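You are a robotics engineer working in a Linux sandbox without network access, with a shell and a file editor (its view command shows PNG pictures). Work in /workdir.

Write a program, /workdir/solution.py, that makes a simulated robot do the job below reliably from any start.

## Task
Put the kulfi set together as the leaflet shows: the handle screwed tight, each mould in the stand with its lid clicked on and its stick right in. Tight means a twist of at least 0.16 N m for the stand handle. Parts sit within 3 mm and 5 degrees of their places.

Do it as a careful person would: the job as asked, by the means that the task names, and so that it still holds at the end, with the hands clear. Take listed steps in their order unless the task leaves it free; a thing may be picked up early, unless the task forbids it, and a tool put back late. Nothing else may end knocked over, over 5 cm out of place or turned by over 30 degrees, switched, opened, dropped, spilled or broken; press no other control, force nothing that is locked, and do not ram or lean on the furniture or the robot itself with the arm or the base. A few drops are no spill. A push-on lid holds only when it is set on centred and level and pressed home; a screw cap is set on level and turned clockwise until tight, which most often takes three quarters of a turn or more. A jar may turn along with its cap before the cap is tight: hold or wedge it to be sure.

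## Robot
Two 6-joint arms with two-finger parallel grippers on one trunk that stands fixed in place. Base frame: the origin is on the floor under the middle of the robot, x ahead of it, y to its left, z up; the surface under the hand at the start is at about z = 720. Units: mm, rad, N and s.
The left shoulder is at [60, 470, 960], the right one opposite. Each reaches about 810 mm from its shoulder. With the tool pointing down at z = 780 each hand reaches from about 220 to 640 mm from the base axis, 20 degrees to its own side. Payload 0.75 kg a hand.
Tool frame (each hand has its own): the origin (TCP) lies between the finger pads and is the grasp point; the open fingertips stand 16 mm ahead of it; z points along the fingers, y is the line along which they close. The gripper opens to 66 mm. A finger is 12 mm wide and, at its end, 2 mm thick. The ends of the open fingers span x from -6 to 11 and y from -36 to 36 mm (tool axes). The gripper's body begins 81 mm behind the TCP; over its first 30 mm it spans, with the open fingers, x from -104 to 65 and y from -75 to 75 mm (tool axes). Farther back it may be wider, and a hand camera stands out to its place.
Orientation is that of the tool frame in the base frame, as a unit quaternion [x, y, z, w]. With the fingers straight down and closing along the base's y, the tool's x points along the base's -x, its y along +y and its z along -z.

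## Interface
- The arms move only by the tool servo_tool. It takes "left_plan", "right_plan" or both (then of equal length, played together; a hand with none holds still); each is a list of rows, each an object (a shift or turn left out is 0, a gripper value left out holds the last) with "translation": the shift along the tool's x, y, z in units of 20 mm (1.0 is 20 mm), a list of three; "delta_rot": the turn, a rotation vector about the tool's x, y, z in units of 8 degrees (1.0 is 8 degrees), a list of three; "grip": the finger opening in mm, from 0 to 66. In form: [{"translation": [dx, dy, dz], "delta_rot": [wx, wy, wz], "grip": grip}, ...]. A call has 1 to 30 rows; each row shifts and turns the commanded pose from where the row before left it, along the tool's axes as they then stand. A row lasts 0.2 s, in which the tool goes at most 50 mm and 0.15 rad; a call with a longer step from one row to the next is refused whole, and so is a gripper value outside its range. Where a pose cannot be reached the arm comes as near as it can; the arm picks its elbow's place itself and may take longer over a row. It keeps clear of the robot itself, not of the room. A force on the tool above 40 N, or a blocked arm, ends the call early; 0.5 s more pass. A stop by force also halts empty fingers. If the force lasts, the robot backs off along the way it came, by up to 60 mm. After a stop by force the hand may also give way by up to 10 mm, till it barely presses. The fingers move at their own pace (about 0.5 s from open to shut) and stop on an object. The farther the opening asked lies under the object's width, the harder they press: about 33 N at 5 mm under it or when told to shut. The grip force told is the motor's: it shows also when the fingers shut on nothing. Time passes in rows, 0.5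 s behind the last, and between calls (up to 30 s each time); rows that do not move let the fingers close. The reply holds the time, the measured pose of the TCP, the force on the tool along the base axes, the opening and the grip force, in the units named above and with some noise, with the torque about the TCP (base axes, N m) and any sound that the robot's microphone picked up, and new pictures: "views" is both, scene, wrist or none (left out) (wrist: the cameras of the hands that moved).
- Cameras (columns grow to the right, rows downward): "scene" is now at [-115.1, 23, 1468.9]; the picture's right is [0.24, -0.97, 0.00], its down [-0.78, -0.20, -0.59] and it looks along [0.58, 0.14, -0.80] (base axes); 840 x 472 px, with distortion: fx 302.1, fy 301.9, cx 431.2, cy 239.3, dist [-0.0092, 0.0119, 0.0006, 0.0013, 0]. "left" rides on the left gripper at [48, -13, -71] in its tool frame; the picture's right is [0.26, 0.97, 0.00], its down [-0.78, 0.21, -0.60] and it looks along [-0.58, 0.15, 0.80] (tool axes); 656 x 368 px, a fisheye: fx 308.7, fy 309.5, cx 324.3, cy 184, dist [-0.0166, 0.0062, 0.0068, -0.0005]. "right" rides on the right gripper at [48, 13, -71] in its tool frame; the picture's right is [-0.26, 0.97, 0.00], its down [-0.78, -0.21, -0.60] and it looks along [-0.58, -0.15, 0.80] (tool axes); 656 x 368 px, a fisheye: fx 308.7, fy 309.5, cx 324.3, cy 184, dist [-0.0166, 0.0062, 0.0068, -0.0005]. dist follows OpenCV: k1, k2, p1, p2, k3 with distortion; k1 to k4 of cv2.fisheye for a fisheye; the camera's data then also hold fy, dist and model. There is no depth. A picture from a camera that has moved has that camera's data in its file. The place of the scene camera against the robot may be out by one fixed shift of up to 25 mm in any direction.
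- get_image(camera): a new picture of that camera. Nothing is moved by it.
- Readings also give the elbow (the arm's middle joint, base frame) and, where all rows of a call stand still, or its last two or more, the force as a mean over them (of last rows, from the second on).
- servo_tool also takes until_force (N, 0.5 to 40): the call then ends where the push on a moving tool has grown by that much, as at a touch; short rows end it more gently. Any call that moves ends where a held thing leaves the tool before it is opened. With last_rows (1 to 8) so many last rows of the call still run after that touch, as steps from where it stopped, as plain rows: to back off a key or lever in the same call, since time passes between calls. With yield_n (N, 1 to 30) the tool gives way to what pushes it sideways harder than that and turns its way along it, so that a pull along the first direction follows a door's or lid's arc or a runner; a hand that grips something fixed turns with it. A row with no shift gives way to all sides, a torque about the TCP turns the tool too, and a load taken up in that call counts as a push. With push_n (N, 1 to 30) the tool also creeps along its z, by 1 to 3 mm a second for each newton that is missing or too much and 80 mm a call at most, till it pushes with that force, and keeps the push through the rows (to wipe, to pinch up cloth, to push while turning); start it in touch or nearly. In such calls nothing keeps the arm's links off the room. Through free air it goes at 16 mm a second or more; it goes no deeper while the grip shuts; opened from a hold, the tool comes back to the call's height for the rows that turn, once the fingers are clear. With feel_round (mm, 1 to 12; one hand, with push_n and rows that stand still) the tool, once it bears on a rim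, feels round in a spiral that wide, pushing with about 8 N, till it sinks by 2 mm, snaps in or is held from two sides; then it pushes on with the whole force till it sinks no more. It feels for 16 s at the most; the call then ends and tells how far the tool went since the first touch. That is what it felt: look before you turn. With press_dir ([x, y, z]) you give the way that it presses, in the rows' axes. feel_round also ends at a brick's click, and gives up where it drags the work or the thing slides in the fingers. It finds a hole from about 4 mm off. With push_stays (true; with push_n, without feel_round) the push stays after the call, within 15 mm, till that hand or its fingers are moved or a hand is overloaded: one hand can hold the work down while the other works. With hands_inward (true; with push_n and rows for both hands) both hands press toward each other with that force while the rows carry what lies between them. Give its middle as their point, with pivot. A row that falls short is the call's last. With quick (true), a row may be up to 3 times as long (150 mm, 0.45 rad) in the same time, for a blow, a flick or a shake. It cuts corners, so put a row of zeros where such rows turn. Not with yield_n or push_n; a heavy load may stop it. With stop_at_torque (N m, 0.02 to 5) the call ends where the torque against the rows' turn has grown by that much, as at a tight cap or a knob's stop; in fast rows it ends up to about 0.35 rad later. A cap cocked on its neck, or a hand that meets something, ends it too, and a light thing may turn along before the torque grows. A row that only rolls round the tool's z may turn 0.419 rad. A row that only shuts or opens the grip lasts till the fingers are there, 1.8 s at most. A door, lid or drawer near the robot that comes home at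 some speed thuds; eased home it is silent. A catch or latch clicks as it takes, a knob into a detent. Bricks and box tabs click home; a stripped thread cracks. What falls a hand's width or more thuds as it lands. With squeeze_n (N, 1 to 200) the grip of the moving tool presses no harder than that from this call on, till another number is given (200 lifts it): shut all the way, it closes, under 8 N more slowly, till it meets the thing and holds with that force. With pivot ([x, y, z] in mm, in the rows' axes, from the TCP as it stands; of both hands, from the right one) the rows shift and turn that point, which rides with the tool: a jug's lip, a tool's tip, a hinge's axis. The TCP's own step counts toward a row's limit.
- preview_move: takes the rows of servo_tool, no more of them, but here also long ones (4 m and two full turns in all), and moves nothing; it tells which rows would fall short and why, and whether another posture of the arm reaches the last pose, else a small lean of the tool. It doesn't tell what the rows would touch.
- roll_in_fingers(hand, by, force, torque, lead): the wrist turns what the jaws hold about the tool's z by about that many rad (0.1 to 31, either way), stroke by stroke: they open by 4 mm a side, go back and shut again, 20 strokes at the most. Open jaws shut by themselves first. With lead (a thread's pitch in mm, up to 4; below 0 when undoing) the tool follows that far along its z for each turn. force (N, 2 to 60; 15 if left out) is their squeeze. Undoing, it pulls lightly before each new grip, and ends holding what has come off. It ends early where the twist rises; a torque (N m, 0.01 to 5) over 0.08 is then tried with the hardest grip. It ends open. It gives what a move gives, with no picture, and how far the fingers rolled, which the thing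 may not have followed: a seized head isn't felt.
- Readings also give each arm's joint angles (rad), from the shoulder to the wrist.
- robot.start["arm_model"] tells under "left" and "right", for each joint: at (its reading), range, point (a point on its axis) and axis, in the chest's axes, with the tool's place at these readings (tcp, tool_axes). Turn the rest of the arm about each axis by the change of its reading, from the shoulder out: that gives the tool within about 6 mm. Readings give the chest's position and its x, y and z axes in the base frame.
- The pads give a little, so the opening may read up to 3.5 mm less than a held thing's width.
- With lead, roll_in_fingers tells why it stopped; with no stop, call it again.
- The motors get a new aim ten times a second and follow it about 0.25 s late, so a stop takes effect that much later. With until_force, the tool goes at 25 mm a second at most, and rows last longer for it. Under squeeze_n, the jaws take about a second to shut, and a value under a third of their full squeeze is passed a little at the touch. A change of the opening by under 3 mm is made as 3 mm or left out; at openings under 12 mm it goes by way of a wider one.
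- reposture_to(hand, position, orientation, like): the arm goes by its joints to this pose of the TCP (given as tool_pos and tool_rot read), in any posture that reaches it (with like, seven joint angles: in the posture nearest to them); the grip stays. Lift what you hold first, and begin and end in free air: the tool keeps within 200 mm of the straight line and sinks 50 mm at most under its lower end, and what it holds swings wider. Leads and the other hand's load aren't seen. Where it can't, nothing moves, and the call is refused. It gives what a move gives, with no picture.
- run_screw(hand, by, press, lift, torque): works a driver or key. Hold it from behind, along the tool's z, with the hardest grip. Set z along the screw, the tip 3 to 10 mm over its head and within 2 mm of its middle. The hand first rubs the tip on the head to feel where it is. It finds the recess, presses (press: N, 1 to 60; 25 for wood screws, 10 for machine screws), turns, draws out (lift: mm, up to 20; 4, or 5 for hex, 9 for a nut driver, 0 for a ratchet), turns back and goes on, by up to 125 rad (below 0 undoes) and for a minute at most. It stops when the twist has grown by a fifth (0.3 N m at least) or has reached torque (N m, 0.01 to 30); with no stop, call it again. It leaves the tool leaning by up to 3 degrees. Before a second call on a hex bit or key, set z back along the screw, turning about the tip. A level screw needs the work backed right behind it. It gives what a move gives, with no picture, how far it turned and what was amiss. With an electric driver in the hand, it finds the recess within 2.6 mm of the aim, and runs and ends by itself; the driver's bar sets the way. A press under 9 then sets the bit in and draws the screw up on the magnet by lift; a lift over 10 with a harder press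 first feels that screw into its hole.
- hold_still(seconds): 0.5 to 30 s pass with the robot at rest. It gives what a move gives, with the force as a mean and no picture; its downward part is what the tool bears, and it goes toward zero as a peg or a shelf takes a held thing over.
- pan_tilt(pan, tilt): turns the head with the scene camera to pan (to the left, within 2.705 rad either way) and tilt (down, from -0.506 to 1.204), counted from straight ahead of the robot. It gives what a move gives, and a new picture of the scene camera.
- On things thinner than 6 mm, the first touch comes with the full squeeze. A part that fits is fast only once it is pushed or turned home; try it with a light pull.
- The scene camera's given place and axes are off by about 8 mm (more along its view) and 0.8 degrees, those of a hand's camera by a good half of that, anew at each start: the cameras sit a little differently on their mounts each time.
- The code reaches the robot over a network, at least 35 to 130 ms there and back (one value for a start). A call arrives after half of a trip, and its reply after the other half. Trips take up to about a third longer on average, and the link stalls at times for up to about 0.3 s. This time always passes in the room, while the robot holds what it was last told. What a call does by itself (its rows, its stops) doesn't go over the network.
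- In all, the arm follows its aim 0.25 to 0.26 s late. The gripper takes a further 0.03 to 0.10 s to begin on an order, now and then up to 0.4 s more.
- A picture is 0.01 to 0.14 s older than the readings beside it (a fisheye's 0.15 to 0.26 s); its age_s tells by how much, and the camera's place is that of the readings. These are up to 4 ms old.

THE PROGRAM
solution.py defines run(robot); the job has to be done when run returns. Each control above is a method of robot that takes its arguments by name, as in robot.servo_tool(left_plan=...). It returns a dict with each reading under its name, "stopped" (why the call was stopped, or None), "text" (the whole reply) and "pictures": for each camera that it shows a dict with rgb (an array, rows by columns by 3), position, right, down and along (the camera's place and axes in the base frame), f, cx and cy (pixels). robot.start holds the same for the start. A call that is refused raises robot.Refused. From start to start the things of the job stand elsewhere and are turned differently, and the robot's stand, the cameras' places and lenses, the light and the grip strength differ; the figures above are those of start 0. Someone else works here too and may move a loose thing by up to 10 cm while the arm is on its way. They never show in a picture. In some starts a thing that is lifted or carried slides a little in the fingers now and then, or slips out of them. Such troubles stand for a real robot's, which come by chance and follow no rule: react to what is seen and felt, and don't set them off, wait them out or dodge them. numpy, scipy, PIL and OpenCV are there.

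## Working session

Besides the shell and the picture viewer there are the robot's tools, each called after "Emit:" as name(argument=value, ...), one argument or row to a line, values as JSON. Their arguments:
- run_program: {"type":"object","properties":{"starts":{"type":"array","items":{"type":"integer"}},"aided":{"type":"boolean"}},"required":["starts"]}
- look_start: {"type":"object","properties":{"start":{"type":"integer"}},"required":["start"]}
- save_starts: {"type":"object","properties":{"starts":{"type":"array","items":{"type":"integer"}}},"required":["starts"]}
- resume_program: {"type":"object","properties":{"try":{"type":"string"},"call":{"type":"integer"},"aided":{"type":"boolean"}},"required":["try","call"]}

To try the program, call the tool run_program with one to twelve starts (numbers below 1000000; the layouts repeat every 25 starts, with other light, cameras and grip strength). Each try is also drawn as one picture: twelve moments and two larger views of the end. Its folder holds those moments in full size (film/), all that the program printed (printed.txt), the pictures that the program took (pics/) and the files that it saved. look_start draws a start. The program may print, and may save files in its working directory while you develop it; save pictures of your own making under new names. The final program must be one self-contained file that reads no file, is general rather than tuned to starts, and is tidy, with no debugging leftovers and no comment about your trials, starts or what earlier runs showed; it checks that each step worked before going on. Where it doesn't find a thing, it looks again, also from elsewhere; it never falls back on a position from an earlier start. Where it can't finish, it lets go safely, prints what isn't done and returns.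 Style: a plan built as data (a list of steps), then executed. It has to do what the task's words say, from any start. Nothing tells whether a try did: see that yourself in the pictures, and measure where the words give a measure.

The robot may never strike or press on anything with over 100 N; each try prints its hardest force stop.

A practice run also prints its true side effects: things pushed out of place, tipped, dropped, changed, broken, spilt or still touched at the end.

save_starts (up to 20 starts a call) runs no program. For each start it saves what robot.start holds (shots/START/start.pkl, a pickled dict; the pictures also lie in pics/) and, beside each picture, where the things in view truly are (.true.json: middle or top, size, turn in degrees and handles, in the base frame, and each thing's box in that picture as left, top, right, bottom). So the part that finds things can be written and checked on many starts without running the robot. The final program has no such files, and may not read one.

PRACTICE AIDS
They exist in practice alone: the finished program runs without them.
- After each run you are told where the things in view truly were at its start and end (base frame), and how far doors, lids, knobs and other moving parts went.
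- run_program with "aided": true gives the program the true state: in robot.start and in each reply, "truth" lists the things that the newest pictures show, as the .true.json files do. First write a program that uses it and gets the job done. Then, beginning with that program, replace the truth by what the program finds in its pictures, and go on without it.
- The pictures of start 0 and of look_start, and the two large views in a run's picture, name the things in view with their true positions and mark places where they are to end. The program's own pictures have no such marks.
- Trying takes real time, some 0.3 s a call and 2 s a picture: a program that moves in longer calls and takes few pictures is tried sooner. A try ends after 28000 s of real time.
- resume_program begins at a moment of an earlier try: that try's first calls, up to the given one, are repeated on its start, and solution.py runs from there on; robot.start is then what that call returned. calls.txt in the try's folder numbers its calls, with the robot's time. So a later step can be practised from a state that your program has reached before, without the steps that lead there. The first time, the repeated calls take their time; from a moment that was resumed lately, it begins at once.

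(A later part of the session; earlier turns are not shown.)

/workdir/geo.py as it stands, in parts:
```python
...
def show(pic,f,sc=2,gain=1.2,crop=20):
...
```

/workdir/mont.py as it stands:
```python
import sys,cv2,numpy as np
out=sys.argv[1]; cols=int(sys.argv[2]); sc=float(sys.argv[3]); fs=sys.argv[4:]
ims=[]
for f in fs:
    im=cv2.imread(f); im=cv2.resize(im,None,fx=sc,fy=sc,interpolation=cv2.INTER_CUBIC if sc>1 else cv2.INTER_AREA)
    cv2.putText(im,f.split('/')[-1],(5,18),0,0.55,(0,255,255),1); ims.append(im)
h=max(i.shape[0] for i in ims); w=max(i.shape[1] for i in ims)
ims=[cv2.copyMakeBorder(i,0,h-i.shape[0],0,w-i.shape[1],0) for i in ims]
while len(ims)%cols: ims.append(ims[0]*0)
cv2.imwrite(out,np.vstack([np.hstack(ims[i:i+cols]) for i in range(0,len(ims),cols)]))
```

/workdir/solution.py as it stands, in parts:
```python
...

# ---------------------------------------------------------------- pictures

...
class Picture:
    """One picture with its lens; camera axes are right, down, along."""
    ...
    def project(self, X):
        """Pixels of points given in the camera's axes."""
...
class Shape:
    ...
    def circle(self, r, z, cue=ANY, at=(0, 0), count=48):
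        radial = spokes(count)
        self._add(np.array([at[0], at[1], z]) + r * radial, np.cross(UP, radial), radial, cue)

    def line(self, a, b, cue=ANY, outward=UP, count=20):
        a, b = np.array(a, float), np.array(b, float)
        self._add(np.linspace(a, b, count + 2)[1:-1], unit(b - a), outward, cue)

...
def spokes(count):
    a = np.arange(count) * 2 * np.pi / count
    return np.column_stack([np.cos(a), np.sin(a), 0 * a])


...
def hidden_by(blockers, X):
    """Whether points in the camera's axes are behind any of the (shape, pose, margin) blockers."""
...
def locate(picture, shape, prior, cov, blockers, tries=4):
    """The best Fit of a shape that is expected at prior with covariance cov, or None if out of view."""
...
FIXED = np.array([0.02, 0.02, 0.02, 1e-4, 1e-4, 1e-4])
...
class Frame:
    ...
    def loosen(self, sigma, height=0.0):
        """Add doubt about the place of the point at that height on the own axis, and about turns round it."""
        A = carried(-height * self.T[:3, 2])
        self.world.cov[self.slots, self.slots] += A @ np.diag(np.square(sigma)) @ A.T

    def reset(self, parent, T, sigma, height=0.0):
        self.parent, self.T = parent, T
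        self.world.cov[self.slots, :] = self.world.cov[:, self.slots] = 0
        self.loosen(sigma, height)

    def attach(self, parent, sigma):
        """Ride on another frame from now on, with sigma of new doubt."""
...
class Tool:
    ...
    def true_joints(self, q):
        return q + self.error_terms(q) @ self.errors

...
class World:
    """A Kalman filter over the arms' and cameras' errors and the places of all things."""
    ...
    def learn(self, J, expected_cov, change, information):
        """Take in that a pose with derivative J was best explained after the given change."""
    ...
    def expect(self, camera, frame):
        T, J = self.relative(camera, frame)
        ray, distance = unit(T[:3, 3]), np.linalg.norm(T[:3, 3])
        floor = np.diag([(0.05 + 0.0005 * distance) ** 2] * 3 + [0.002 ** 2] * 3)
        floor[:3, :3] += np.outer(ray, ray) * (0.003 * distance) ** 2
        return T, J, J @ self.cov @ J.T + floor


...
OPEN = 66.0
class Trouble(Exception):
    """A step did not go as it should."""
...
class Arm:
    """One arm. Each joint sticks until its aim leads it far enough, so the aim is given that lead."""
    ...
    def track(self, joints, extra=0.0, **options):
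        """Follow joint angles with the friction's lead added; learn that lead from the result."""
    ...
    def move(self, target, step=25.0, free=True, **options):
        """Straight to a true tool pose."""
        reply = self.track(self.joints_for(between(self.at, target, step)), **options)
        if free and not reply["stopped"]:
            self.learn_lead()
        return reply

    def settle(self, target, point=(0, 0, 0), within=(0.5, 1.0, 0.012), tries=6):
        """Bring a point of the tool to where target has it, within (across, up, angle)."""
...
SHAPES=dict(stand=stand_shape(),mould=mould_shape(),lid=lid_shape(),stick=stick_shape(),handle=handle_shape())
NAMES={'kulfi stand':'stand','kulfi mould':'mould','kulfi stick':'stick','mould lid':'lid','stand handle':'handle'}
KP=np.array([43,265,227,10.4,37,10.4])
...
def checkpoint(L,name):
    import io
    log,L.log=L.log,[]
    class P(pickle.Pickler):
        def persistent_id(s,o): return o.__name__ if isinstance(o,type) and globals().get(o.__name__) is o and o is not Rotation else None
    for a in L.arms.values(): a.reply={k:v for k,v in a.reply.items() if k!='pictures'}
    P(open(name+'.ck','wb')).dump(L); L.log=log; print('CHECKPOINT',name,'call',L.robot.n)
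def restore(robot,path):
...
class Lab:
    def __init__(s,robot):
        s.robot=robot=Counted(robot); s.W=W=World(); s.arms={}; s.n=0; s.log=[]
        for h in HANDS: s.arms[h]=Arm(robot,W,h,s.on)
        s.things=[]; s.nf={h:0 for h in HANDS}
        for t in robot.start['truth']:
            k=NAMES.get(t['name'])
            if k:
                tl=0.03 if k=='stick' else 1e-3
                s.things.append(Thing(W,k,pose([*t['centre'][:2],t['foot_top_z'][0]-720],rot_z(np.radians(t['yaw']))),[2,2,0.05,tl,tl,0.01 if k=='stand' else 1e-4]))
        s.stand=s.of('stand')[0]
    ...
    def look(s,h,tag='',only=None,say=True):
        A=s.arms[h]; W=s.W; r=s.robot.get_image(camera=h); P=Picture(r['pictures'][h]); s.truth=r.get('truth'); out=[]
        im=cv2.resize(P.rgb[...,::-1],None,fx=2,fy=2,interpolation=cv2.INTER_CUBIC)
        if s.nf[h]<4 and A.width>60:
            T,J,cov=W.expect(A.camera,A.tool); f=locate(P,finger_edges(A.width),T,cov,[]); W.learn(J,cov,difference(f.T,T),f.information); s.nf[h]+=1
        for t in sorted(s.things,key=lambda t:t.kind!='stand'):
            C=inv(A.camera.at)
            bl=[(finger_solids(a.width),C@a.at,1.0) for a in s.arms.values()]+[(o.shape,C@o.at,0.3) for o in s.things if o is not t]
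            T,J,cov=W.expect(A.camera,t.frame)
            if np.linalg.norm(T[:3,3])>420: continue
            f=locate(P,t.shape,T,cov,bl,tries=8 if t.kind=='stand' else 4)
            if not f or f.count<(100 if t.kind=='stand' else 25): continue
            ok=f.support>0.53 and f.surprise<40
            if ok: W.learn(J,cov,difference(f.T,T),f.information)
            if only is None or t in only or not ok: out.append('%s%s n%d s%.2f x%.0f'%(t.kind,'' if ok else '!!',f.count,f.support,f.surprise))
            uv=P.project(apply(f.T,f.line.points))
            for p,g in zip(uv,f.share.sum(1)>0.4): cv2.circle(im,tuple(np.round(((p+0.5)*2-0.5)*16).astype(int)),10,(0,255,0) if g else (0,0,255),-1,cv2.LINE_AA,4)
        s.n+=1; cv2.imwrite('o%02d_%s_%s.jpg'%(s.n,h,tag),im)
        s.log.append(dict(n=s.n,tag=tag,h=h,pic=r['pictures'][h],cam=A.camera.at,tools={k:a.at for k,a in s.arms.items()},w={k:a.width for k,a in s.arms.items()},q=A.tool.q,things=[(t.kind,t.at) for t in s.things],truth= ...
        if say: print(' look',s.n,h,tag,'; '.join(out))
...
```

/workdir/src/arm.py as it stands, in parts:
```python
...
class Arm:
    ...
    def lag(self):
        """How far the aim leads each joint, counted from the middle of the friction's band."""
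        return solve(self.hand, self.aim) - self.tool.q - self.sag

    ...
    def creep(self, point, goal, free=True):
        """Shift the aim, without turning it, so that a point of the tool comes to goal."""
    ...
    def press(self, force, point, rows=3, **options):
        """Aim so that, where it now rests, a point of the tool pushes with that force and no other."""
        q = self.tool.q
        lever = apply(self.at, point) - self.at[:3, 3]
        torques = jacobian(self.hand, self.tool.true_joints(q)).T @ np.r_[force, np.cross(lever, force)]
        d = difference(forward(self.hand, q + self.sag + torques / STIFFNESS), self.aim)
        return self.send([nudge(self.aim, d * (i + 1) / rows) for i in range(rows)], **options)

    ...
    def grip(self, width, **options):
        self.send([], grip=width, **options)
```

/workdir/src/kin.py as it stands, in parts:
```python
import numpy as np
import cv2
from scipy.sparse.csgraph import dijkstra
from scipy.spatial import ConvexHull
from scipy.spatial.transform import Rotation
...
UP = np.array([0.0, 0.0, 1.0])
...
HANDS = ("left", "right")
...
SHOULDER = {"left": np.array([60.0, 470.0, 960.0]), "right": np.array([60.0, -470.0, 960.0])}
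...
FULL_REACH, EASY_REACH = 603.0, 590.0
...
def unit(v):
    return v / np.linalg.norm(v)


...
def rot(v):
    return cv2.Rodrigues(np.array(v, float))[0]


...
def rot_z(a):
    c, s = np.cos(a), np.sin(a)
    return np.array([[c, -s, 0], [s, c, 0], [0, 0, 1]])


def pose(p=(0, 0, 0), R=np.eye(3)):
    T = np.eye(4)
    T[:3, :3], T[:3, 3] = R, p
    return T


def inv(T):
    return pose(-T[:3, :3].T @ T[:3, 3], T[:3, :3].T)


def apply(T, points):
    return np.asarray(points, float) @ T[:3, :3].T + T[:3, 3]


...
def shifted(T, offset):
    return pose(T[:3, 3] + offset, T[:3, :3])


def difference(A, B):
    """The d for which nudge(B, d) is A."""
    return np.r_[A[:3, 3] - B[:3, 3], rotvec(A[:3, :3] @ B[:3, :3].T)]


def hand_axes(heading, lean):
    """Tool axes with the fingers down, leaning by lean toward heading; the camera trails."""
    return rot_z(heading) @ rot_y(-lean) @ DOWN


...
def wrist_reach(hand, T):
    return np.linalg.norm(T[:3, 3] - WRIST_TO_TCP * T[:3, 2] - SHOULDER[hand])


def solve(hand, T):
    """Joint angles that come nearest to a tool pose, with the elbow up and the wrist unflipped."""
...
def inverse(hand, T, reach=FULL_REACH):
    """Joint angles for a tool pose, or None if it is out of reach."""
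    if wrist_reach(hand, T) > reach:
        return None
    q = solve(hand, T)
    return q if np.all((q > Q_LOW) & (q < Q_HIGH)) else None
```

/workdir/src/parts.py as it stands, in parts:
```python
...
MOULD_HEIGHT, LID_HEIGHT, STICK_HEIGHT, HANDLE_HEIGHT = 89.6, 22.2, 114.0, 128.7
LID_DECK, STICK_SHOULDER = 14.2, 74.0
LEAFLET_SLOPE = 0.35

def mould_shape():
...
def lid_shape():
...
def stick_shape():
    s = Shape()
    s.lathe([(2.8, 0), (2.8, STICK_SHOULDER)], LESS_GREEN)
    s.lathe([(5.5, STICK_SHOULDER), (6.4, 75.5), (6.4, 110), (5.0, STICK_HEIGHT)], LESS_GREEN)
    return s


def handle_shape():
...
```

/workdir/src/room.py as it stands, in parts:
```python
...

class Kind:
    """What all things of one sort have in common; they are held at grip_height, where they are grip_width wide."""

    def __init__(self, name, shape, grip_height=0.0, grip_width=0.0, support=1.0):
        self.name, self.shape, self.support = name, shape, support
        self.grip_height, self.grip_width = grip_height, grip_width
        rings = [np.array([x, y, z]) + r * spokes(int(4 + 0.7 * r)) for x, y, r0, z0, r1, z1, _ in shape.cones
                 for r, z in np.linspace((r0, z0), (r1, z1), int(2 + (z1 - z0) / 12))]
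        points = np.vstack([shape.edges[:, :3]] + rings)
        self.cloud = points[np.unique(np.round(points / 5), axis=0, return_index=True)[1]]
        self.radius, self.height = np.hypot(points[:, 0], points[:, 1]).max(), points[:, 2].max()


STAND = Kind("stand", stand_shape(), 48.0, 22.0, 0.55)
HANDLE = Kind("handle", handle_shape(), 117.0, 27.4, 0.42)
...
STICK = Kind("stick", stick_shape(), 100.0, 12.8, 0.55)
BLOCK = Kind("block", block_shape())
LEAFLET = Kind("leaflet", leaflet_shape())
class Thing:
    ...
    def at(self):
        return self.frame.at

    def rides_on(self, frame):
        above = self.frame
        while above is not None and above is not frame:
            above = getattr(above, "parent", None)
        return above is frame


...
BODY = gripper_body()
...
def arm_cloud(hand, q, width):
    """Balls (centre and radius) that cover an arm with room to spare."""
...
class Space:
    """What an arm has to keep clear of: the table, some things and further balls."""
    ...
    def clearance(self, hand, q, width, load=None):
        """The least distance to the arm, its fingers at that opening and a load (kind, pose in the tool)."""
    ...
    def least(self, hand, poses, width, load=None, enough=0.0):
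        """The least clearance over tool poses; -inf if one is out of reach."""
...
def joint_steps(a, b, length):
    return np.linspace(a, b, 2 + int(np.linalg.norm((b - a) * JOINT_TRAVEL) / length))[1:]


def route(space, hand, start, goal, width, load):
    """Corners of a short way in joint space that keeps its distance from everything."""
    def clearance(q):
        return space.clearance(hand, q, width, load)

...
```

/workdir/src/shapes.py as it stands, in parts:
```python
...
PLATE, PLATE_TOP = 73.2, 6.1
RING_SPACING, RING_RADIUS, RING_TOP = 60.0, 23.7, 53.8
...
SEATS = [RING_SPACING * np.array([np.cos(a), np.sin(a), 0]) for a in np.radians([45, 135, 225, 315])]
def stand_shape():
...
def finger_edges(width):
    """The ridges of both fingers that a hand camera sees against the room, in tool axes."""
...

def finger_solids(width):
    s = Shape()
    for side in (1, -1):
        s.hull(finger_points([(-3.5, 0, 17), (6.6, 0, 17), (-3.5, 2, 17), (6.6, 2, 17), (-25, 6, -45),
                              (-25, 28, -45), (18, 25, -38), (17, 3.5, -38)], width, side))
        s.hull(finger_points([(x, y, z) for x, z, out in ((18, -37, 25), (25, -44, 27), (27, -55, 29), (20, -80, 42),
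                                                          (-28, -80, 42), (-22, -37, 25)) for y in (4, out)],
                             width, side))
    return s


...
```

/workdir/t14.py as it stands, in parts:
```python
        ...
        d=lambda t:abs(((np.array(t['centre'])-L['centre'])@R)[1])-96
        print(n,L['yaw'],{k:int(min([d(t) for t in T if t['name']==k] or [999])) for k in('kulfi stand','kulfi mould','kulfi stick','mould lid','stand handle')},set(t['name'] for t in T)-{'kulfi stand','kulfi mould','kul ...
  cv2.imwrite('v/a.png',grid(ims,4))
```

View /workdir/v/a.png

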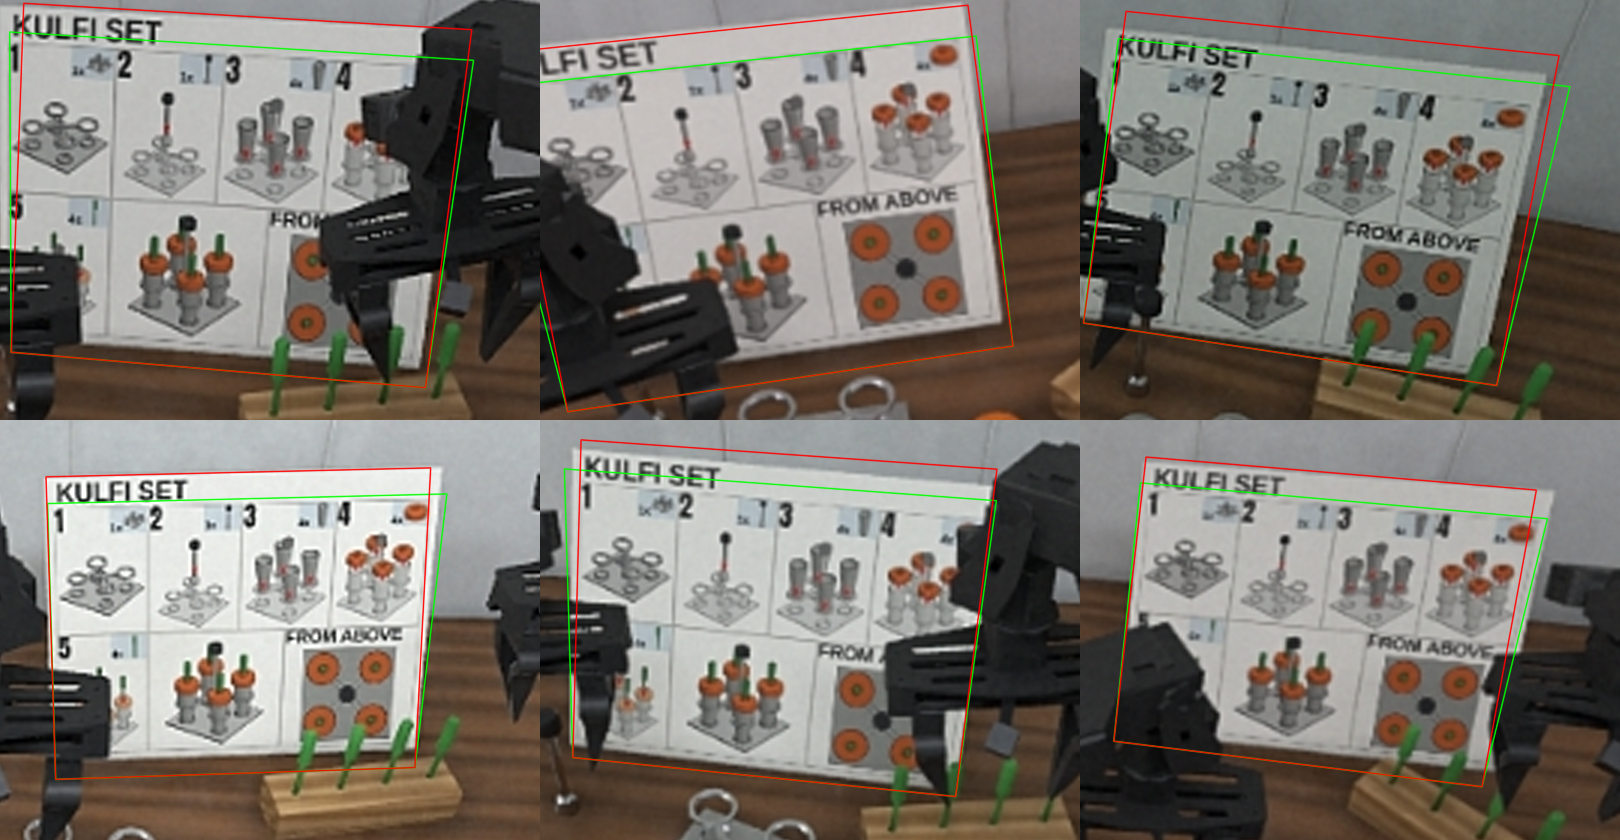

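```bash
cd /workdir && sed -i 's/^LEAFLET_SLOPE = 0.35/LEAFLET_SLOPE = 0.65/' src/parts.py && python3 - <<'E'
s=open('/workdir/src/room.py').read()
a=s.index('class Kind:'); b=s.index('        rings = [')
s=s[:a]+'''class Kind:
    """What all things of one sort have in common.

    They are held with the pad point (tool axes) at grip_height, where they are grip_width wide;
    support is the share of their edges that a picture has to show.
    """

    def __init__(self, name, shape, grip_height=0.0, grip_width=0.0, pad=PAD_MIDDLE, support=1.0):
        self.name, self.shape, self.support = name, shape, support
        self.grip_height, self.grip_width, self.pad = grip_height, grip_width, pad
'''+s[b:]
s=s.replace('class Kind:','PAD_MIDDLE, PAD_END = np.array([0.5, 0.0, 4.0]), np.array([1.5, 0.0, 13.0])\n\n\nclass Kind:')
a=s.index('STAND = Kind'); b=s.index('BLOCK = Kind')
s=s[:a]+'''STAND = Kind("stand", stand_shape(), 62.0, 6.0, PAD_END, 0.55)
HANDLE = Kind("handle", handle_shape(), 117.0, 27.4, PAD_MIDDLE, 0.42)
MOULD = Kind("mould", mould_shape(), 82.0, 42.0, PAD_MIDDLE, 0.55)
LID = Kind("lid", lid_shape(), 20.5, 16.8, PAD_END, 0.55)
STICK = Kind("stick", stick_shape(), 100.0, 12.8, PAD_MIDDLE, 0.55)
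'''+s[b:]
open('/workdir/src/room.py','w').write(s)
s=open('/workdir/src/kin.py').read()
s=s.replace('''def pose(p=''','''def align(a, b):
    """The shortest turn that takes direction a to direction b."""
    axis = np.cross(a, b)
    return rot(axis * np.arctan2(np.linalg.norm(axis), a @ b) / max(np.linalg.norm(axis), 1e-12))


def pose(p=''')
open('/workdir/src/kin.py','w').write(s)
E
cat > src/eyes.py <<'E'
from room import *  #dev
# ---------------------------------------------------------------- keeping track with the hand cameras

# Doubt about a pose, in its parent's axes: three shifts and three turns.
SLID = np.array([1.0, 1.0, 0.01, 1e-4, 1e-4, 0.03])
IN_FINGERS = np.array([1.0, 0.3, 1.0, 0.012, 0.03, 0.012])
LOOSE = np.array([1.0, 1.0, 1.0, 0.015, 0.015, 1e-4])


class Bench:
    """The arms, the things before them and what has been heard."""

    def __init__(self, robot):
        self.robot, self.world, self.things, self.heard = robot, World(), [], ""
        self.arms = [Arm(robot, self.world, hand, self.read) for hand in HANDS]
        self.finger_views = dict.fromkeys(HANDS, 0)

    def read(self, reply):
        for arm in self.arms:
            arm.read(reply)
        self.heard += str(reply.get("sound") or "")
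        self.dev_read(reply)  #dev

    def other(self, arm):
        return self.arms[1 - self.arms.index(arm)]

    def all_of(self, kind):
        return [thing for thing in self.things if thing.kind is kind]

    def space(self, arm=None, without=()):
        """The things that stay where they are and, given an arm, the other arm."""
        riding = [t for t in self.things if arm and t.rides_on(arm.tool)]
        balls = [arm_cloud(a.hand, a.tool.true_joints(a.tool.q), a.width) for a in self.arms if arm and a is not arm]
        return Space([t for t in self.things if t not in without and t not in riding], balls)

    def blockers(self, camera, thing):
        back = inv(camera)
        hands = [(shape, back @ arm.at, 1.0) for arm in self.arms for shape in (finger_solids(round(arm.width)), BODY)
                 if shape is not BODY or np.linalg.norm(arm.camera.at[:3, 3] - camera[:3, 3]) > 1]
        return hands + [(t.kind.shape, back @ t.at, 0.3) for t in self.things if t is not thing]

    def recognise(self, picture, camera, thing, extra=0.0):
        """Take in where a picture shows a thing: True, False if it is not there, None if it cannot tell."""
        T, J, cov = self.world.expect(camera, thing.frame)
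        fit = locate(picture, thing.kind.shape, T, cov, self.blockers(camera.at, thing), 8 if thing.kind is STAND else 4)
        if not fit or fit.count < (120 if thing.kind is STAND else 22):
            return None
        found = camera.at @ fit.T
        twin = any(np.linalg.norm(found[:3, 3] - t.at[:3, 3]) < 2 * thing.kind.radius
                   for t in self.all_of(thing.kind) if t is not thing)
        good = fit.support > thing.kind.support + extra and fit.surprise < 30 and not twin
        self.dev_fit(picture, thing, fit, good)  #dev
        if good:
            self.world.learn(J, cov, difference(fit.T, T), fit.information)
        return good

    def search(self, picture, camera, thing):
        """Like recognise, with more and more doubt about the place while the thing is not found."""
        seen = self.recognise(picture, camera, thing)
        for scale in (3, 10):
            if seen is False:
                cov = self.world.cov.copy()
                self.doubt(thing, scale)
                seen = bool(self.recognise(picture, camera, thing, 0.03))
                if not seen:
                    self.world.cov = cov
        return seen

    def doubt(self, thing, scale=1.0):
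        held = isinstance(thing.frame.parent, Tool)
        flat = thing.frame.parent is self.world.table and thing.kind is not STICK
        thing.frame.loosen(scale * (IN_FINGERS if held else SLID if flat else LOOSE), thing.kind.grip_height)

    def look(self, arm, *wanted):
        """Take a picture with a hand camera; tells for each wanted thing whether it was seen."""
        picture = Picture(self.robot.get_image(camera=arm.hand)["pictures"][arm.hand])
        self.dev_picture(picture, arm)  #dev
        if self.finger_views[arm.hand] < 4 and arm.width > 60:
            self.finger_views[arm.hand] += 1
            T, J, cov = self.world.expect(arm.camera, arm.tool)
            fit = locate(picture, finger_edges(arm.width), T, cov, [])
            if fit and fit.support > 0.6:
                self.world.learn(J, cov, difference(fit.T, T), fit.information)
        seen = {}
        for thing in sorted(self.things, key=lambda t: (t.kind is not STAND, t not in wanted)):
            if thing in wanted:
                seen[thing] = self.search(picture, arm.camera, thing)
            elif thing.kind.support < 1 and np.linalg.norm(thing.at[:3, 3] - arm.camera.at[:3, 3]) < 400:
                self.recognise(picture, arm.camera, thing, 0.03)
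        self.dev_looked(arm, wanted)  #dev
        return [seen[thing] for thing in wanted]
E
python3 - <<'E'
s=open('/workdir/src/shapes.py').read()
s=s.replace('def finger_solids(width):','@lru_cache(maxsize=None)\ndef finger_solids(width):')
open('/workdir/src/shapes.py','w').write(s)
s=open('/workdir/src/kin.py').read()
s='from functools import lru_cache\n\n'+s.replace('import numpy as np\nimport cv2\n','import cv2\nimport numpy as np\n')
open('/workdir/src/kin.py','w').write(s)
E
cat > src/moves.py <<'E'
from eyes import *  #dev
# ---------------------------------------------------------------- choosing poses, picking up and setting down

LEANS = np.radians([0, 12, 24, 35, 45, 55, 65, 75])
TURNS = np.radians([0, -15, 15, -30, 30, -45, 45, -60, 60, -80, 80, -100, 100, -125, 125, -150, 150])
FINGER_ROOM = 20.0


def bearing(hand, point):
    return np.arctan2(*(point - SHOULDER[hand])[1::-1])


def grasp_pose(kind, T, heading, lean):
    """The tool pose that holds a thing of that kind standing at T."""
    R = align(UP, T[:3, 2]) @ hand_axes(heading, lean)
    return pose(apply(T, kind.grip_height * UP) - R @ kind.pad, R)


def backed(T, distance):
    """A tool pose drawn back and up."""
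    return shifted(T, distance * unit(0.5 * UP - T[:3, 2]))


def upright_pose(held, foot, axes):
    """The tool pose, turned least from axes, at which a thing held at that pose stands upright on foot."""
    R = align(axes @ held[:3, 2], UP) @ axes
    return pose(foot - R @ held[:3, 3], R)


def effort(hand, T, gap):
    """How much speaks against working at a tool pose with that clearance."""
    if gap < 4:
        return np.inf
    q = solve(hand, T)
    return (max(0.0, 16 - gap) ** 2 / 40 + max(0.0, wrist_reach(hand, T) - 540) / 40 + max(0.0, 0.5 - q[4]) * 4
            + q[3] ** 2 + 0.1 * q[5] ** 2)


class Hands(Bench):
    def travel(self, arm, target, width=None):
        """Go to a tool pose by a free way, and set empty fingers to that width there."""
        goal = inverse(arm.hand, target)
        if goal is None:
            raise Trouble("a place is out of the %s arm's reach" % arm.hand)
        load = arm.held and (arm.held.kind, arm.held.frame.T)
        corners = route(self.space(arm), arm.hand, arm.tool.true_joints(arm.tool.q), goal, arm.width, load)
        pace = 35.0 if load else 55.0
        arm.track([q for a, b in zip(corners, corners[1:]) for q in [*joint_steps(a, b, pace), b]], rest=2)
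        if width is not None and abs(width - arm.width) > 3:
            arm.grip(width)

    def park(self, arm):
        side = np.sign(SHOULDER[arm.hand][1])
        self.travel(arm, pose(SHOULDER[arm.hand] + (260, 80 * side, 60), hand_axes(0.0, 0.0)))

    def view_pose(self, arm, point, heading, lean, distance):
        R, mount = hand_axes(heading, lean), arm.camera.T
        return pose(point - R @ (mount[:3, 3] + distance * unit(mount[:3, 2] - 0.12 * mount[:3, 1])), R)

    def watch(self, arm, point, busy=(), besides=()):
        """Bring an arm's camera to where it sees a point well, clear of the other arm's busy poses."""
        worker = self.other(arm)
        poses = list(busy) + [worker.at]
        space = Space(self.things, [arm_cloud(worker.hand, solve(worker.hand, T), OPEN) for T in poses])
        marks = np.vstack([point + 20 * spokes(8), point + np.outer((0, 5, 10, 20), UP)])
        solids = [(t.kind.shape, t.at) for t in self.things if t not in besides]
        solids += [(shape, T) for T in busy[-1:] for shape in (BODY, finger_solids(30))]
        choices = []
        for T in [arm.at] + [self.view_pose(arm, point, bearing(arm.hand, point) + turn, lean, distance)
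                             for turn in TURNS[[0, 3, 4, 7, 8]] for lean in (0.1, 0.35, 0.6)
                             for distance in (180, 230, 290, 360)]:
            cost = effort(arm.hand, T, space.least(arm.hand, [T], OPEN) - 12)
            if np.isfinite(cost):
                eye = apply(T, arm.camera.T[:3, 3])
                hidden = hidden_by([(shape, shifted(at, -eye), 0.0) for shape, at in solids], marks - eye).mean()
                sight = unit(point - eye)
                along = abs(sight @ (poses[-2] @ worker.camera.T)[:3, 2]) if busy else 0.0
                off_axis = np.arccos(np.clip(sight @ (T @ arm.camera.T)[:3, 2], -1, 1))
                choices.append((0.3 * cost + 6 * hidden + np.linalg.norm(point - eye) / 120 + along ** 2
                                + 10 * max(0.0, off_axis - 0.35) + 0.4 * (len(choices) > 0), T))
        if not choices:
            raise Trouble("the %s camera finds no place to look from" % arm.hand)
        best = min(choices, key=lambda choice: choice[0])[1]
        if np.abs(best - arm.at).max() > 0.01 or arm.width < 60:
            self.travel(arm, best, OPEN)

    def best_heading(self, arm, space, kind, T, lean, rise):
        """The least effort, and its heading, to hold a thing standing at T and to come and go there."""
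        best = (np.inf, 0.0)
        for heading in bearing(arm.hand, T[:3, 3]) + TURNS:
            grasp = grasp_pose(kind, T, heading, lean)
            if wrist_reach(arm.hand, grasp) < EASY_REACH and effort(arm.hand, grasp, np.inf) < best[0]:
                poses = [grasp, backed(grasp, 30), backed(grasp, 70), shifted(grasp, rise * UP)]
                gap = space.least(arm.hand, poses, kind.grip_width + FINGER_ROOM)
                best = min(best, (effort(arm.hand, grasp, gap), heading))
        return best

    def pick(self, arm, thing, heading, lean):
        """Go to a thing, looking at it on the way, and shut the fingers on it."""
        kind = thing.kind

        def grasp():
            return grasp_pose(kind, thing.at, heading, lean)

        self.travel(arm, backed(grasp(), 70), min(OPEN, kind.grip_width + FINGER_ROOM))
        for distance in (28, 0):
            if not self.look(arm, thing)[0]:
                raise Trouble("the %s is not where it was" % kind.name)
            arm.move(backed(grasp(), distance + 3 * (kind.pad is PAD_END)), step=10.0, rest=2)
        self.look(arm, thing)
        arm.settle(kind.pad, apply(grasp(), kind.pad), 1.0, 1.2, 3)
        arm.grip(0)
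        if abs(arm.width - kind.grip_width + 1.5) > 3.5:
            raise Trouble("the fingers did not get hold of the %s" % kind.name)

    def take_along(self, arm, thing):
        """Let a thing ride in the shut fingers, which have centred it between them."""
        held = inv(arm.at) @ thing.at
        axis = unit(held[:3, 2] * (1, 0, 1))
        middle = apply(held, thing.kind.grip_height * UP) * (1, 0, 1)
        centred = pose(middle - thing.kind.grip_height * axis, align(held[:3, 2], axis) @ held[:3, :3])
        thing.frame.reset(arm.tool, centred, IN_FINGERS, thing.kind.grip_height)
        arm.held = thing

    def check_hold(self, arm):
        thing = arm.held
        self.doubt(thing, 0.5)
        if arm.width < thing.kind.grip_width - 5.5 or self.look(arm, thing)[0] is False:
            raise Trouble("the %s is no longer in the fingers" % thing.kind.name)

    def let_go(self, arm, onto):
        thing, arm.held = arm.held, None
        thing.frame.attach(onto, FIXED)
        arm.press(np.zeros(3), thing.kind.pad, 2, rest=0)
        arm.grip(min(OPEN, thing.kind.grip_width + FINGER_ROOM))
E
cat > src/dev.py <<'E'
import pickle,time
np.set_printoptions(precision=2,suppress=True,linewidth=170)
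KINDS={'kulfi stand':STAND,'kulfi mould':MOULD,'kulfi stick':STICK,'mould lid':LID,'stand handle':HANDLE}
class Counted:
    def __init__(s,r,n=0): s.r=r; s.n=n; s.start=r.start; s.Refused=r.Refused; s.truth=r.start.get('truth'); s.t=0
    def __getattr__(s,k):
        if k.startswith('__') or k=='r': raise AttributeError(k)
        f=getattr(s.r,k)
        def g(**a):
            s.n+=1; r=f(**a); s.t=r.get('time',s.t)
            if r.get('pictures'): s.truth=r.get('truth'); s.pic=list(r['pictures'].values())[0]
            return r
        return g
    def __getstate__(s): return dict(n=s.n)
def _names(): return {id(v):k for k,v in globals().items() if (isinstance(v,type) and v.__module__==Counted.__module__) or isinstance(v,Kind)}
def checkpoint(L,name):
    N=_names()
    class P(pickle.Pickler):
        def persistent_id(s,o): return N.get(id(o))
    P(open('%s_%d.ck'%(name,L.robot.n),'wb')).dump(L); print('CHECKPOINT',name,'call',L.robot.n,'t',L.robot.t)
def restore(robot,path):
    class U(pickle.Unpickler):
        def persistent_load(s,k): return globals()[k]
    L=U(open(path,'rb')).load(); L.robot.__init__(robot,L.robot.n); return L
DEV={}
def dev_read(s,r):
    x={k:v for k,v in r.items() if not k.startswith(('left','right','chest','head')) and k not in('stopped','text','time','truth','pictures')}
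    if x: print('  EXTRA',s.robot.n,x)
def dev_picture(s,P,arm):
    DEV['im']=cv2.resize(P.rgb[...,::-1],None,fx=2,fy=2,interpolation=cv2.INTER_CUBIC); DEV['out']=[]
def dev_fit(s,P,t,f,good):
    DEV['out'].append((t,good,'%s%s n%d s%.2f x%.0f'%(t.kind.name,'' if good else '!!',f.count,f.support,f.surprise)))
    uv=P.project(apply(f.T,f.line.points))
    for p,g in zip(uv,f.share.sum(1)>0.4): cv2.circle(DEV['im'],tuple(np.round(((p+0.5)*2-0.5)*16).astype(int)),10,((0,255,0) if good else (0,255,255)) if g else (0,0,255),-1,cv2.LINE_AA,4)
def dev_looked(s,arm,wanted):
    h=arm.hand if arm else 'scene'
    cv2.imwrite('o%04d_%s.jpg'%(s.robot.n,h),DEV['im'],[1,80])
    print('  look',s.robot.n,h,'; '.join(x for t,g,x in DEV['out'] if t in wanted or t.kind is STAND),'|',' '.join(x.replace(' ',',') for t,g,x in DEV['out'] if t not in wanted and t.kind is not STAND and not g))
def true(s,t):
    c=apply(t.at,t.kind.height/2*UP); L=[x for x in s.robot.truth or [] if KINDS.get(x['name']) is t.kind]
    if not L: return None
    x=min(L,key=lambda x:np.linalg.norm(np.array(x['centre'])-c)); return 'TRUE',x['centre'],x['yaw'],x['tilt'],x['foot_top_z'],'est',c.round(1).tolist(),round(np.degrees(np.arccos(min(1,t.at[2,2]))),1)
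def state(s,A,tag):
    print(tag,'t',s.robot.t,'tcp',A.at[:3,3],'F',A.force,'M',A.moment,'w',A.width,'lag',(A.lag()*1e3).round(0))
def from_truth(s):
    for t in s.robot.start['truth']:
        k=KINDS.get(t['name'])
        if k:
            tl=0.03 if k is STICK else 1e-3
            s.things.append(Thing(s.world,k,pose([*t['centre'][:2],t['foot_top_z'][0]-720],rot_z(np.radians(t['yaw']))),[2,2,0.05,tl,tl,0.01 if k is STAND else 1e-4]))
        if t['name']=='stick block': s.things.append(Thing(s.world,BLOCK,pose([*t['centre'][:2],0],rot_z(np.radians(t['yaw']))),FIXED))
for f in (dev_read,dev_picture,dev_fit,dev_looked,true,state,from_truth): setattr(Bench,f.__name__,f)
E
cat > src/exp7.py <<'E'
def run(robot):
    L=Hands(Counted(robot)); L.from_truth(); A,B=L.arms; S=L.all_of(STAND)[0]
    C=S.at[:3,3]+40*UP
    for hd,ln,d in((-0.6,0.1,270),(0.5,0.3,250),(-1.6,0.1,240)):
        L.travel(A,L.view_pose(A,C,hd,ln,d)); L.look(A,S)
    L.park(A)
    for hd,ln,d in((0.6,0.5,330),(1.3,0.4,310),(0.9,0.7,290)):
        L.travel(B,L.view_pose(B,C+40*UP,hd,ln,d)); L.look(B,S)
    near=lambda ts:min(ts,key=lambda t:np.linalg.norm(t.at[:3,3]-SHOULDER['left']))
    seat=min(SEATS,key=lambda s:np.linalg.norm(apply(S.at,s)-SHOULDER['left']))
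    def transfer(t,base,entry,depth,lean,rise):
        c,h1=L.best_heading(A,L.space(without=[t]),t.kind,t.at,lean,rise); goal=lambda z:apply(base.at,entry)+z*UP
        c2,h2=L.best_heading(A,L.space(without=[t]),t.kind,pose(goal(-depth)),lean,depth+15); print('PLAN',t.kind.name,c,h1,c2,h2)
        L.watch(B,goal(3),[grasp_pose(t.kind,t.at,h1,lean),grasp_pose(t.kind,pose(goal(-depth)),h2,lean),grasp_pose(t.kind,pose(goal(10)),h2,lean)],[t]); L.look(B,base)
        L.pick(A,t,h1,lean); L.state(A,'picked'); L.take_along(A,t); L.look(A,t); print(L.true(t))
        A.move(shifted(A.at,rise*UP),rest=2); L.check_hold(A); print(L.true(t))
        ax=hand_axes(h2,lean); L.travel(A,upright_pose(t.frame.T,goal(22),ax)); L.doubt(t,0.5); L.look(A,t,base); L.look(B,t,base); print(L.true(t))
        A.move(upright_pose(t.frame.T,goal(11),ax),step=5); L.look(B,t,base); L.look(A,t,base)
        A.settle(t.frame.T[:3,3],goal(4)); L.look(B,t,base); A.settle(t.frame.T[:3,3],goal(2)); print(L.true(t)); checkpoint(L,t.kind.name)
        for z in [z for z in (-1,-4,-7,-11,-16,-24,-32,-40,-46,-52,-60,-68,-74,-80) if z>-depth-7]:
            A.creep(t.frame.T[:3,3],goal(z),free=False); m=t.at[:3,3]-goal(0); print(z,'foot',m,end=' '); L.state(A,'')
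            if m[2]>z+3.5: break
        L.doubt(t,0.5); L.doubt(S); L.look(B,t,base); print(L.true(t))
    def push(t,base,Fs):
        for F in Fs:
            A.press(-F*UP,t.kind.pad); L.state(A,'press %d'%F); L.doubt(t,0.5); L.doubt(S); L.look(B,t,base); print('   rel',apply(inv(base.at),t.at[:3,3]),L.true(t))
    def away(t,base):
        L.let_go(A,base.frame); A.move(backed(A.at,60),rest=2); L.doubt(t); L.doubt(S); L.look(B,t,base); L.look(A,t,base); print('   DONE rel',apply(inv(base.at),t.at[:3,3]),L.true(t),L.true(S))
    M=near(L.all_of(MOULD)); transfer(M,S,seat+RING_TOP*UP,RING_TOP-PLATE_TOP,0.35,25); away(M,S)
    D=near(L.all_of(LID)); transfer(D,M,MOULD_HEIGHT*UP,10,0.35,25); push(D,M,(4,8,13,19,25,31)); away(D,M)
    K=near(L.all_of(STICK)); transfer(K,D,LID_HEIGHT*UP,74,0.7,50); push(K,D,(4,8,13,19,25)); away(K,D)
    checkpoint(L,'one')
E
cat > build.sh <<'E'
#!/bin/bash
# usage: build.sh file1 file2 ... (in src/, without .py); dev hooks are kept if 'dev' is among the files
cd /workdir; : > solution.py
if [[ " $* " == *" dev "* ]]; then PAT='^from .*#dev$'; else PAT='#dev$'; fi
for f in "$@"; do grep -v "$PAT" src/$f.py >> solution.py; printf '\n\n' >> solution.py; done
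python3 -m py_compile solution.py
E
./build.sh kin cam fit shapes parts world arm room eyes moves dev exp7
```

```text
(no output)
```

Emit:
run_program(
  starts=[0],
  aided=true,
)

```text
start 0: the program crashed; ended at 97 s after 69 calls; force stops 0; side effects: none; picture: runs/012_start0/film.png
truly, at the start (base frame, mm): kulfi stand middle [466.0, 189.0, 754.0], turned -113.0 degrees; kulfi mould middle [270.0, 291.0, 765.0], turned 1.0 degrees; kulfi stick middle [603.0, 35.0, 785.0], turned -121.0 degrees; kulfi mould middle [276.0, 373.0, 765.0], turned 137.0 degrees; kulfi stick middle [578.0, -8.0, 785.0], turned -121.0 degrees; kulfi mould middle [392.0, 331.0, 765.0], turned -141.0 degrees; kulfi stick middle [552.0, -51.0, 785.0], turned -121.0 degrees; kulfi mould middle [349.0, 504.0, 765.0], turned 122.0 degrees; kulfi stick middle [525.0, -92.0, 785.0], turned -121.0 degrees; mould lid middle [269.0, 37.0, 731.0], turned -55.0 degrees; mould lid middle [286.0, -73.0, 731.0], turned -88.0 degrees; mould lid middle [400.0, 4.0, 731.0], turned -97.0 degrees; mould lid middle [412.0, -134.0, 731.0], turned -80.0 degrees; stand handle middle [540.0, 377.0, 785.0], turned -69.0 degrees; stick block middle [565.0, -28.0, 740.0], turned -121.0 degrees
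truly, at the end (base frame, mm): kulfi stand middle [466.0, 189.0, 754.0], turned -113.0 degrees; kulfi mould middle [270.0, 291.0, 765.0], turned 1.0 degrees; kulfi stick middle [603.0, 35.0, 785.0], turned -121.0 degrees; kulfi mould middle [443.0, 244.0, 773.0], turned -156.0 degrees; kulfi stick middle [578.0, -8.0, 785.0], turned -121.0 degrees; kulfi mould middle [392.0, 331.0, 765.0], turned -141.0 degrees; kulfi stick middle [552.0, -51.0, 785.0], turned -121.0 degrees; kulfi mould middle [349.0, 504.0, 765.0], turned 122.0 degrees; kulfi stick middle [525.0, -92.0, 785.0], turned -121.0 degrees; mould lid middle [269.0, 37.0, 731.0], turned -55.0 degrees; mould lid middle [286.0, -73.0, 731.0], turned -88.0 degrees; mould lid middle [400.0, 4.0, 731.0], turned -97.0 degrees; mould lid middle [412.0, -134.0, 731.0], turned -80.0 degrees; stand handle middle [540.0, 377.0, 785.0], turned -69.0 degrees; stick block middle [565.0, -28.0, 740.0], turned -121.0 degrees; leaflet middle [800.0, 110.0, 853.0], turned -87.0 degrees
7.  -5. -11.  -2.   9.]
-24 foot [  1.53  -0.95 -22.97]  t 70.1 tcp [444.49 244.3  837.78] F [ 0.5 -0.9  4.9] M [0.08 0.15 0.02] w 40.7 lag [  1.   7.   9. -11.  -1.   9.]
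-32 foot [  0.38  -0.3  -32.08]  t 71.2 tcp [443.36 244.88 828.66] F [1.4 0.1 4.4] M [0.09 0.15 0.  ] w 40.7 lag [ -4.   7.  10. -14.  -2.  10.]
-40 foot [ -0.4   -0.46 -40.05]  t 72.4 tcp [442.56 244.83 820.7 ] F [ 1.4 -0.9  3.8] M [ 0.07  0.16 -0.02] w 40.7 lag [  6.   8.   8. -14.  -1.  11.]
-46 foot [  0.59  -0.66 -44.48]  t 73.6 tcp [443.54 244.85 816.27] F [-1.7  0.5  6.1] M [ 0.09  0.25 -0.02] w 40.7 lag [  6.  11.   8. -14.  -3.  15.]
-52 foot [  3.19  -2.2  -46.75]  t 74.8 tcp [445.26 243.94 814.  ] F [-0.1  1.3 12.2] M [ 0.04  0.3  -0.08] w 39.6 lag [ -1.  21.  11. -12.  -5.  12.]
  look 51 right stand n722 s0.67 x2; mould!! n62 s0.50 x6 | mould!!,n124,s0.52,x3
('TRUE', [444.0, 243.0, 773.0], -156.0, 2, [727.0, 820.0], 'est', [445.4, 244.3, 772.2], np.float64(0.3))
  look 55 right stand n723 s0.67 x1; mould!! n117 s0.49 x10 | mould!!,n124,s0.53,x2
  look 56 left stand n595 s0.66 x4; mould n111 s0.80 x14 | 
   DONE rel [-42.22 -43.48   8.8 ] ('TRUE', [443.0, 244.0, 773.0], -156.0, 0, [728.0, 818.0], 'est', [441.6, 246.6, 773.8], np.float64(0.5)) ('TRUE', [466.0, 189.0, 754.0], -113.0, 0, [720.0, 788.0], 'est', [465.7, 191.2, 754.3], np.float64(0.1))
PLAN lid 0.42884813009615586 -0.3344573055080189 3.2981581397172905 -0.2673050212887052
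  look 58 right stand n784 s0.64 x10; mould!! n112 s0.52 x5 | 
  look 61 left lid n134 s0.84 x1 | 
  look 63 left lid n140 s0.78 x3 | 
  look 65 left lid n140 s0.75 x9 | 
    miss [  2.   -4.4 -26.4]
    miss [  1.8  -4.4 -26.1]
    miss [  1.8  -4.4 -26.1]
Traceback (most recent call last):
  File "solution.py", line 1355, in run
    D=near(L.all_of(LID)); transfer(D,M,MOULD_HEIGHT*UP,10,0.35,25); push(D,M,(4,8,13,19,25,31)); away(D,M)
                           ~~~~~~~~^^^^^^^^^^^^^^^^^^^^^^^^^^^^^^^^
  File "solution.py", line 1340, in transfer
    L.pick(A,t,h1,lean); L.state(A,'picked'); L.take_along(A,t); L.look(A,t); print(L.true(t))
    ~~~~~~^^^^^^^^^^^^^
  File "solution.py", line 1248, in pick
    raise Trouble("the fingers did not get hold of the %s" % kind.name)
<run_path>.Trouble: the fingers did not get hold of the lid
```

```bash
cd /workdir; head -40 runs/012_start0/printed.txt | cut -c1-200; tail -16 runs/012_start0/calls.txt; cd runs/012_start0; python3 ../../mont.py ../../v/a.png 2 0.6 o0051_right.jpg o0056_left.jpg o0063_left.jpg o0065_left.jpg
```

```text
  look 2 left stand n854 s0.65 x2 | 
  look 4 left stand n792 s0.66 x19 | 
  look 6 left stand n824 s0.65 x4 | 
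  look 9 right stand n823 s0.63 x5 | 
  look 11 right stand n836 s0.61 x24 | 
  look 13 right stand n828 s0.66 x5 | 
PLAN mould 0.7815843902828247 -2.1716662158814306 0.24630179690213921 -1.054160884917516
  look 15 right stand n797 s0.69 x7 | mould!!,n124,s0.54,x5
  look 18 left stand n697 s0.67 x5; mould n113 s0.91 x11 | 
  look 20 left stand n439 s0.69 x2; mould n119 s0.85 x2 | 
  look 22 left stand n158 s0.72 x3; mould n123 s0.76 x3 | 
    miss [ 0.6  0.5 -0.8]
picked t 44.0 tcp [273.1  373.54 806.93] F [-1.1  0.4  2.9] M [-0.04 -0.16  0.05] w 40.7 lag [-3. 12.  8.  0. -4. -7.]
  look 24 left stand n235 s0.69 x2; mould n114 s0.77 x0 | 
('TRUE', [276.0, 373.0, 765.0], 137.0, 0, [720.0, 810.0], 'est', [273.5, 373.9, 765.2], np.float64(0.2))
  look 26 left stand n507 s0.70 x1; mould n117 s0.73 x0 | 
('TRUE', [279.0, 373.0, 792.0], 137.0, 1, [746.0, 837.0], 'est', [275.6, 373.7, 792.0], np.float64(0.7))
  look 29 left stand n329 s0.70 x4; mould n117 s0.68 x0 | 
  look 30 right stand n797 s0.67 x4; mould!! n71 s0.33 x2 | mould!!,n124,s0.51,x3
('TRUE', [441.0, 246.0, 835.0], -159.0, 1, [789.0, 880.0], 'est', [439.7, 248.4, 835.9], np.float64(1.1))
  look 32 right stand n777 s0.66 x4; mould!! n75 s0.43 x13 | mould!!,n124,s0.52,x3
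  look 33 left stand n322 s0.68 x3; mould n116 s0.68 x0 | 
    miss [ 1.1 -3.2 -4.1]
    miss [ 0.2 -0.9  1.1]
    miss [-0.7  0.3 -0. ]
    miss [-0.7  0.4 -0.9]
    miss [ 1.  -0.3  1.9]
  look 39 right stand n766 s0.68 x3; mould!! n69 s0.41 x13 | mould!!,n124,s0.52,x2
    miss [ 1.3 -0.4  0.1]
    miss [ 0.4  0.1 -0.6]
('TRUE', [443.0, 244.0, 819.0], -158.0, 2, [774.0, 865.0], 'est', [442.8, 245.7, 821.6], np.float64(1.2))
CHECKPOINT mould call 40 t 63.5
-1 foot [ 0.68 -0.29 -1.03]  t 64.5 tcp [444.93 244.6  859.7 ] F [-7.5  3.9  1.6] M [ 0.11  0.1  -0.04] w 40.7 lag [-4.  7. -7. -1.  0. -0.]
-4 foot [ 0.5  -0.41 -4.16]  t 65.7 tcp [444.31 244.75 856.57] F [ 3.5 -0.3  0.8] M [0.01 0.13 0.04] w 40.7 lag [-4. -0.  9. -4. -2.  6.]
-7 foot [ 0.26 -0.41 -7.08]  t 66.7 tcp [444.07 244.4  853.65] F [-4.6  3.2  1.7] M [0.02 0.14 0.01] w 40.7 lag [-2.  6. -2. -8.  1.  7.]
-11 foot [  0.64  -0.29 -10.43]  t 67.7 tcp [444.48 244.45 850.29] F [-4.6  2.2  1.4] M [0.09 0.15 0.02] w 40.7 lag [  5.   7.  -2. -10.  -1.   9.]
-16 foot [  0.9   -0.49 -15.65]  t 68.7 tcp [445.02 244.06 845.07] F [-7.2  2.5  1.5] M [0.05 0.15 0.  ] w 40.7 lag [  6.   7.  -5. -11.  -2.   9.]
-24 foot [  1.53  -0.95 -22.97]  t 70.1 tcp [444.49 244.3  837.78] F [ 0.5 -0.9  4.9] M [0.08 0.15 0.02] w 40.7 lag [  1.   7.   9. -11.  -1.   9.]
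-32 foot [  0.38  -0.3  -32.08]  t 71.2 tcp [443.36 244.88 828.66] F [1.4 0.1 4.4] M [0.09 0.15 0.  ] w 40.7 lag [ -4.   7.  10. -14.  -2.  10.]
-40 foot [ -0.4   -0.46 -40.05]  t 72.4 tcp [442.56 244.83 820.7 ] F [ 1.4 -0.9  3.8] M [ 0.07  0.16 -0.02] w 40.7 lag [  6.   8.   8. -14.  -1.  11.]
54 79.1 s servo_tool
55 79.2 s get_image
56 79.5 s get_image
57 82.6 s servo_tool
58 82.6 s get_image
59 88.5 s servo_tool
60 89.5 s servo_tool
61 89.6 s get_image
62 91.8 s servo_tool
63 91.9 s get_image
64 93.0 s servo_tool
65 93.1 s get_image
66 94.0 s servo_tool
67 94.8 s servo_tool
68 95.6 s servo_tool
69 96.5 s servo_tool
```

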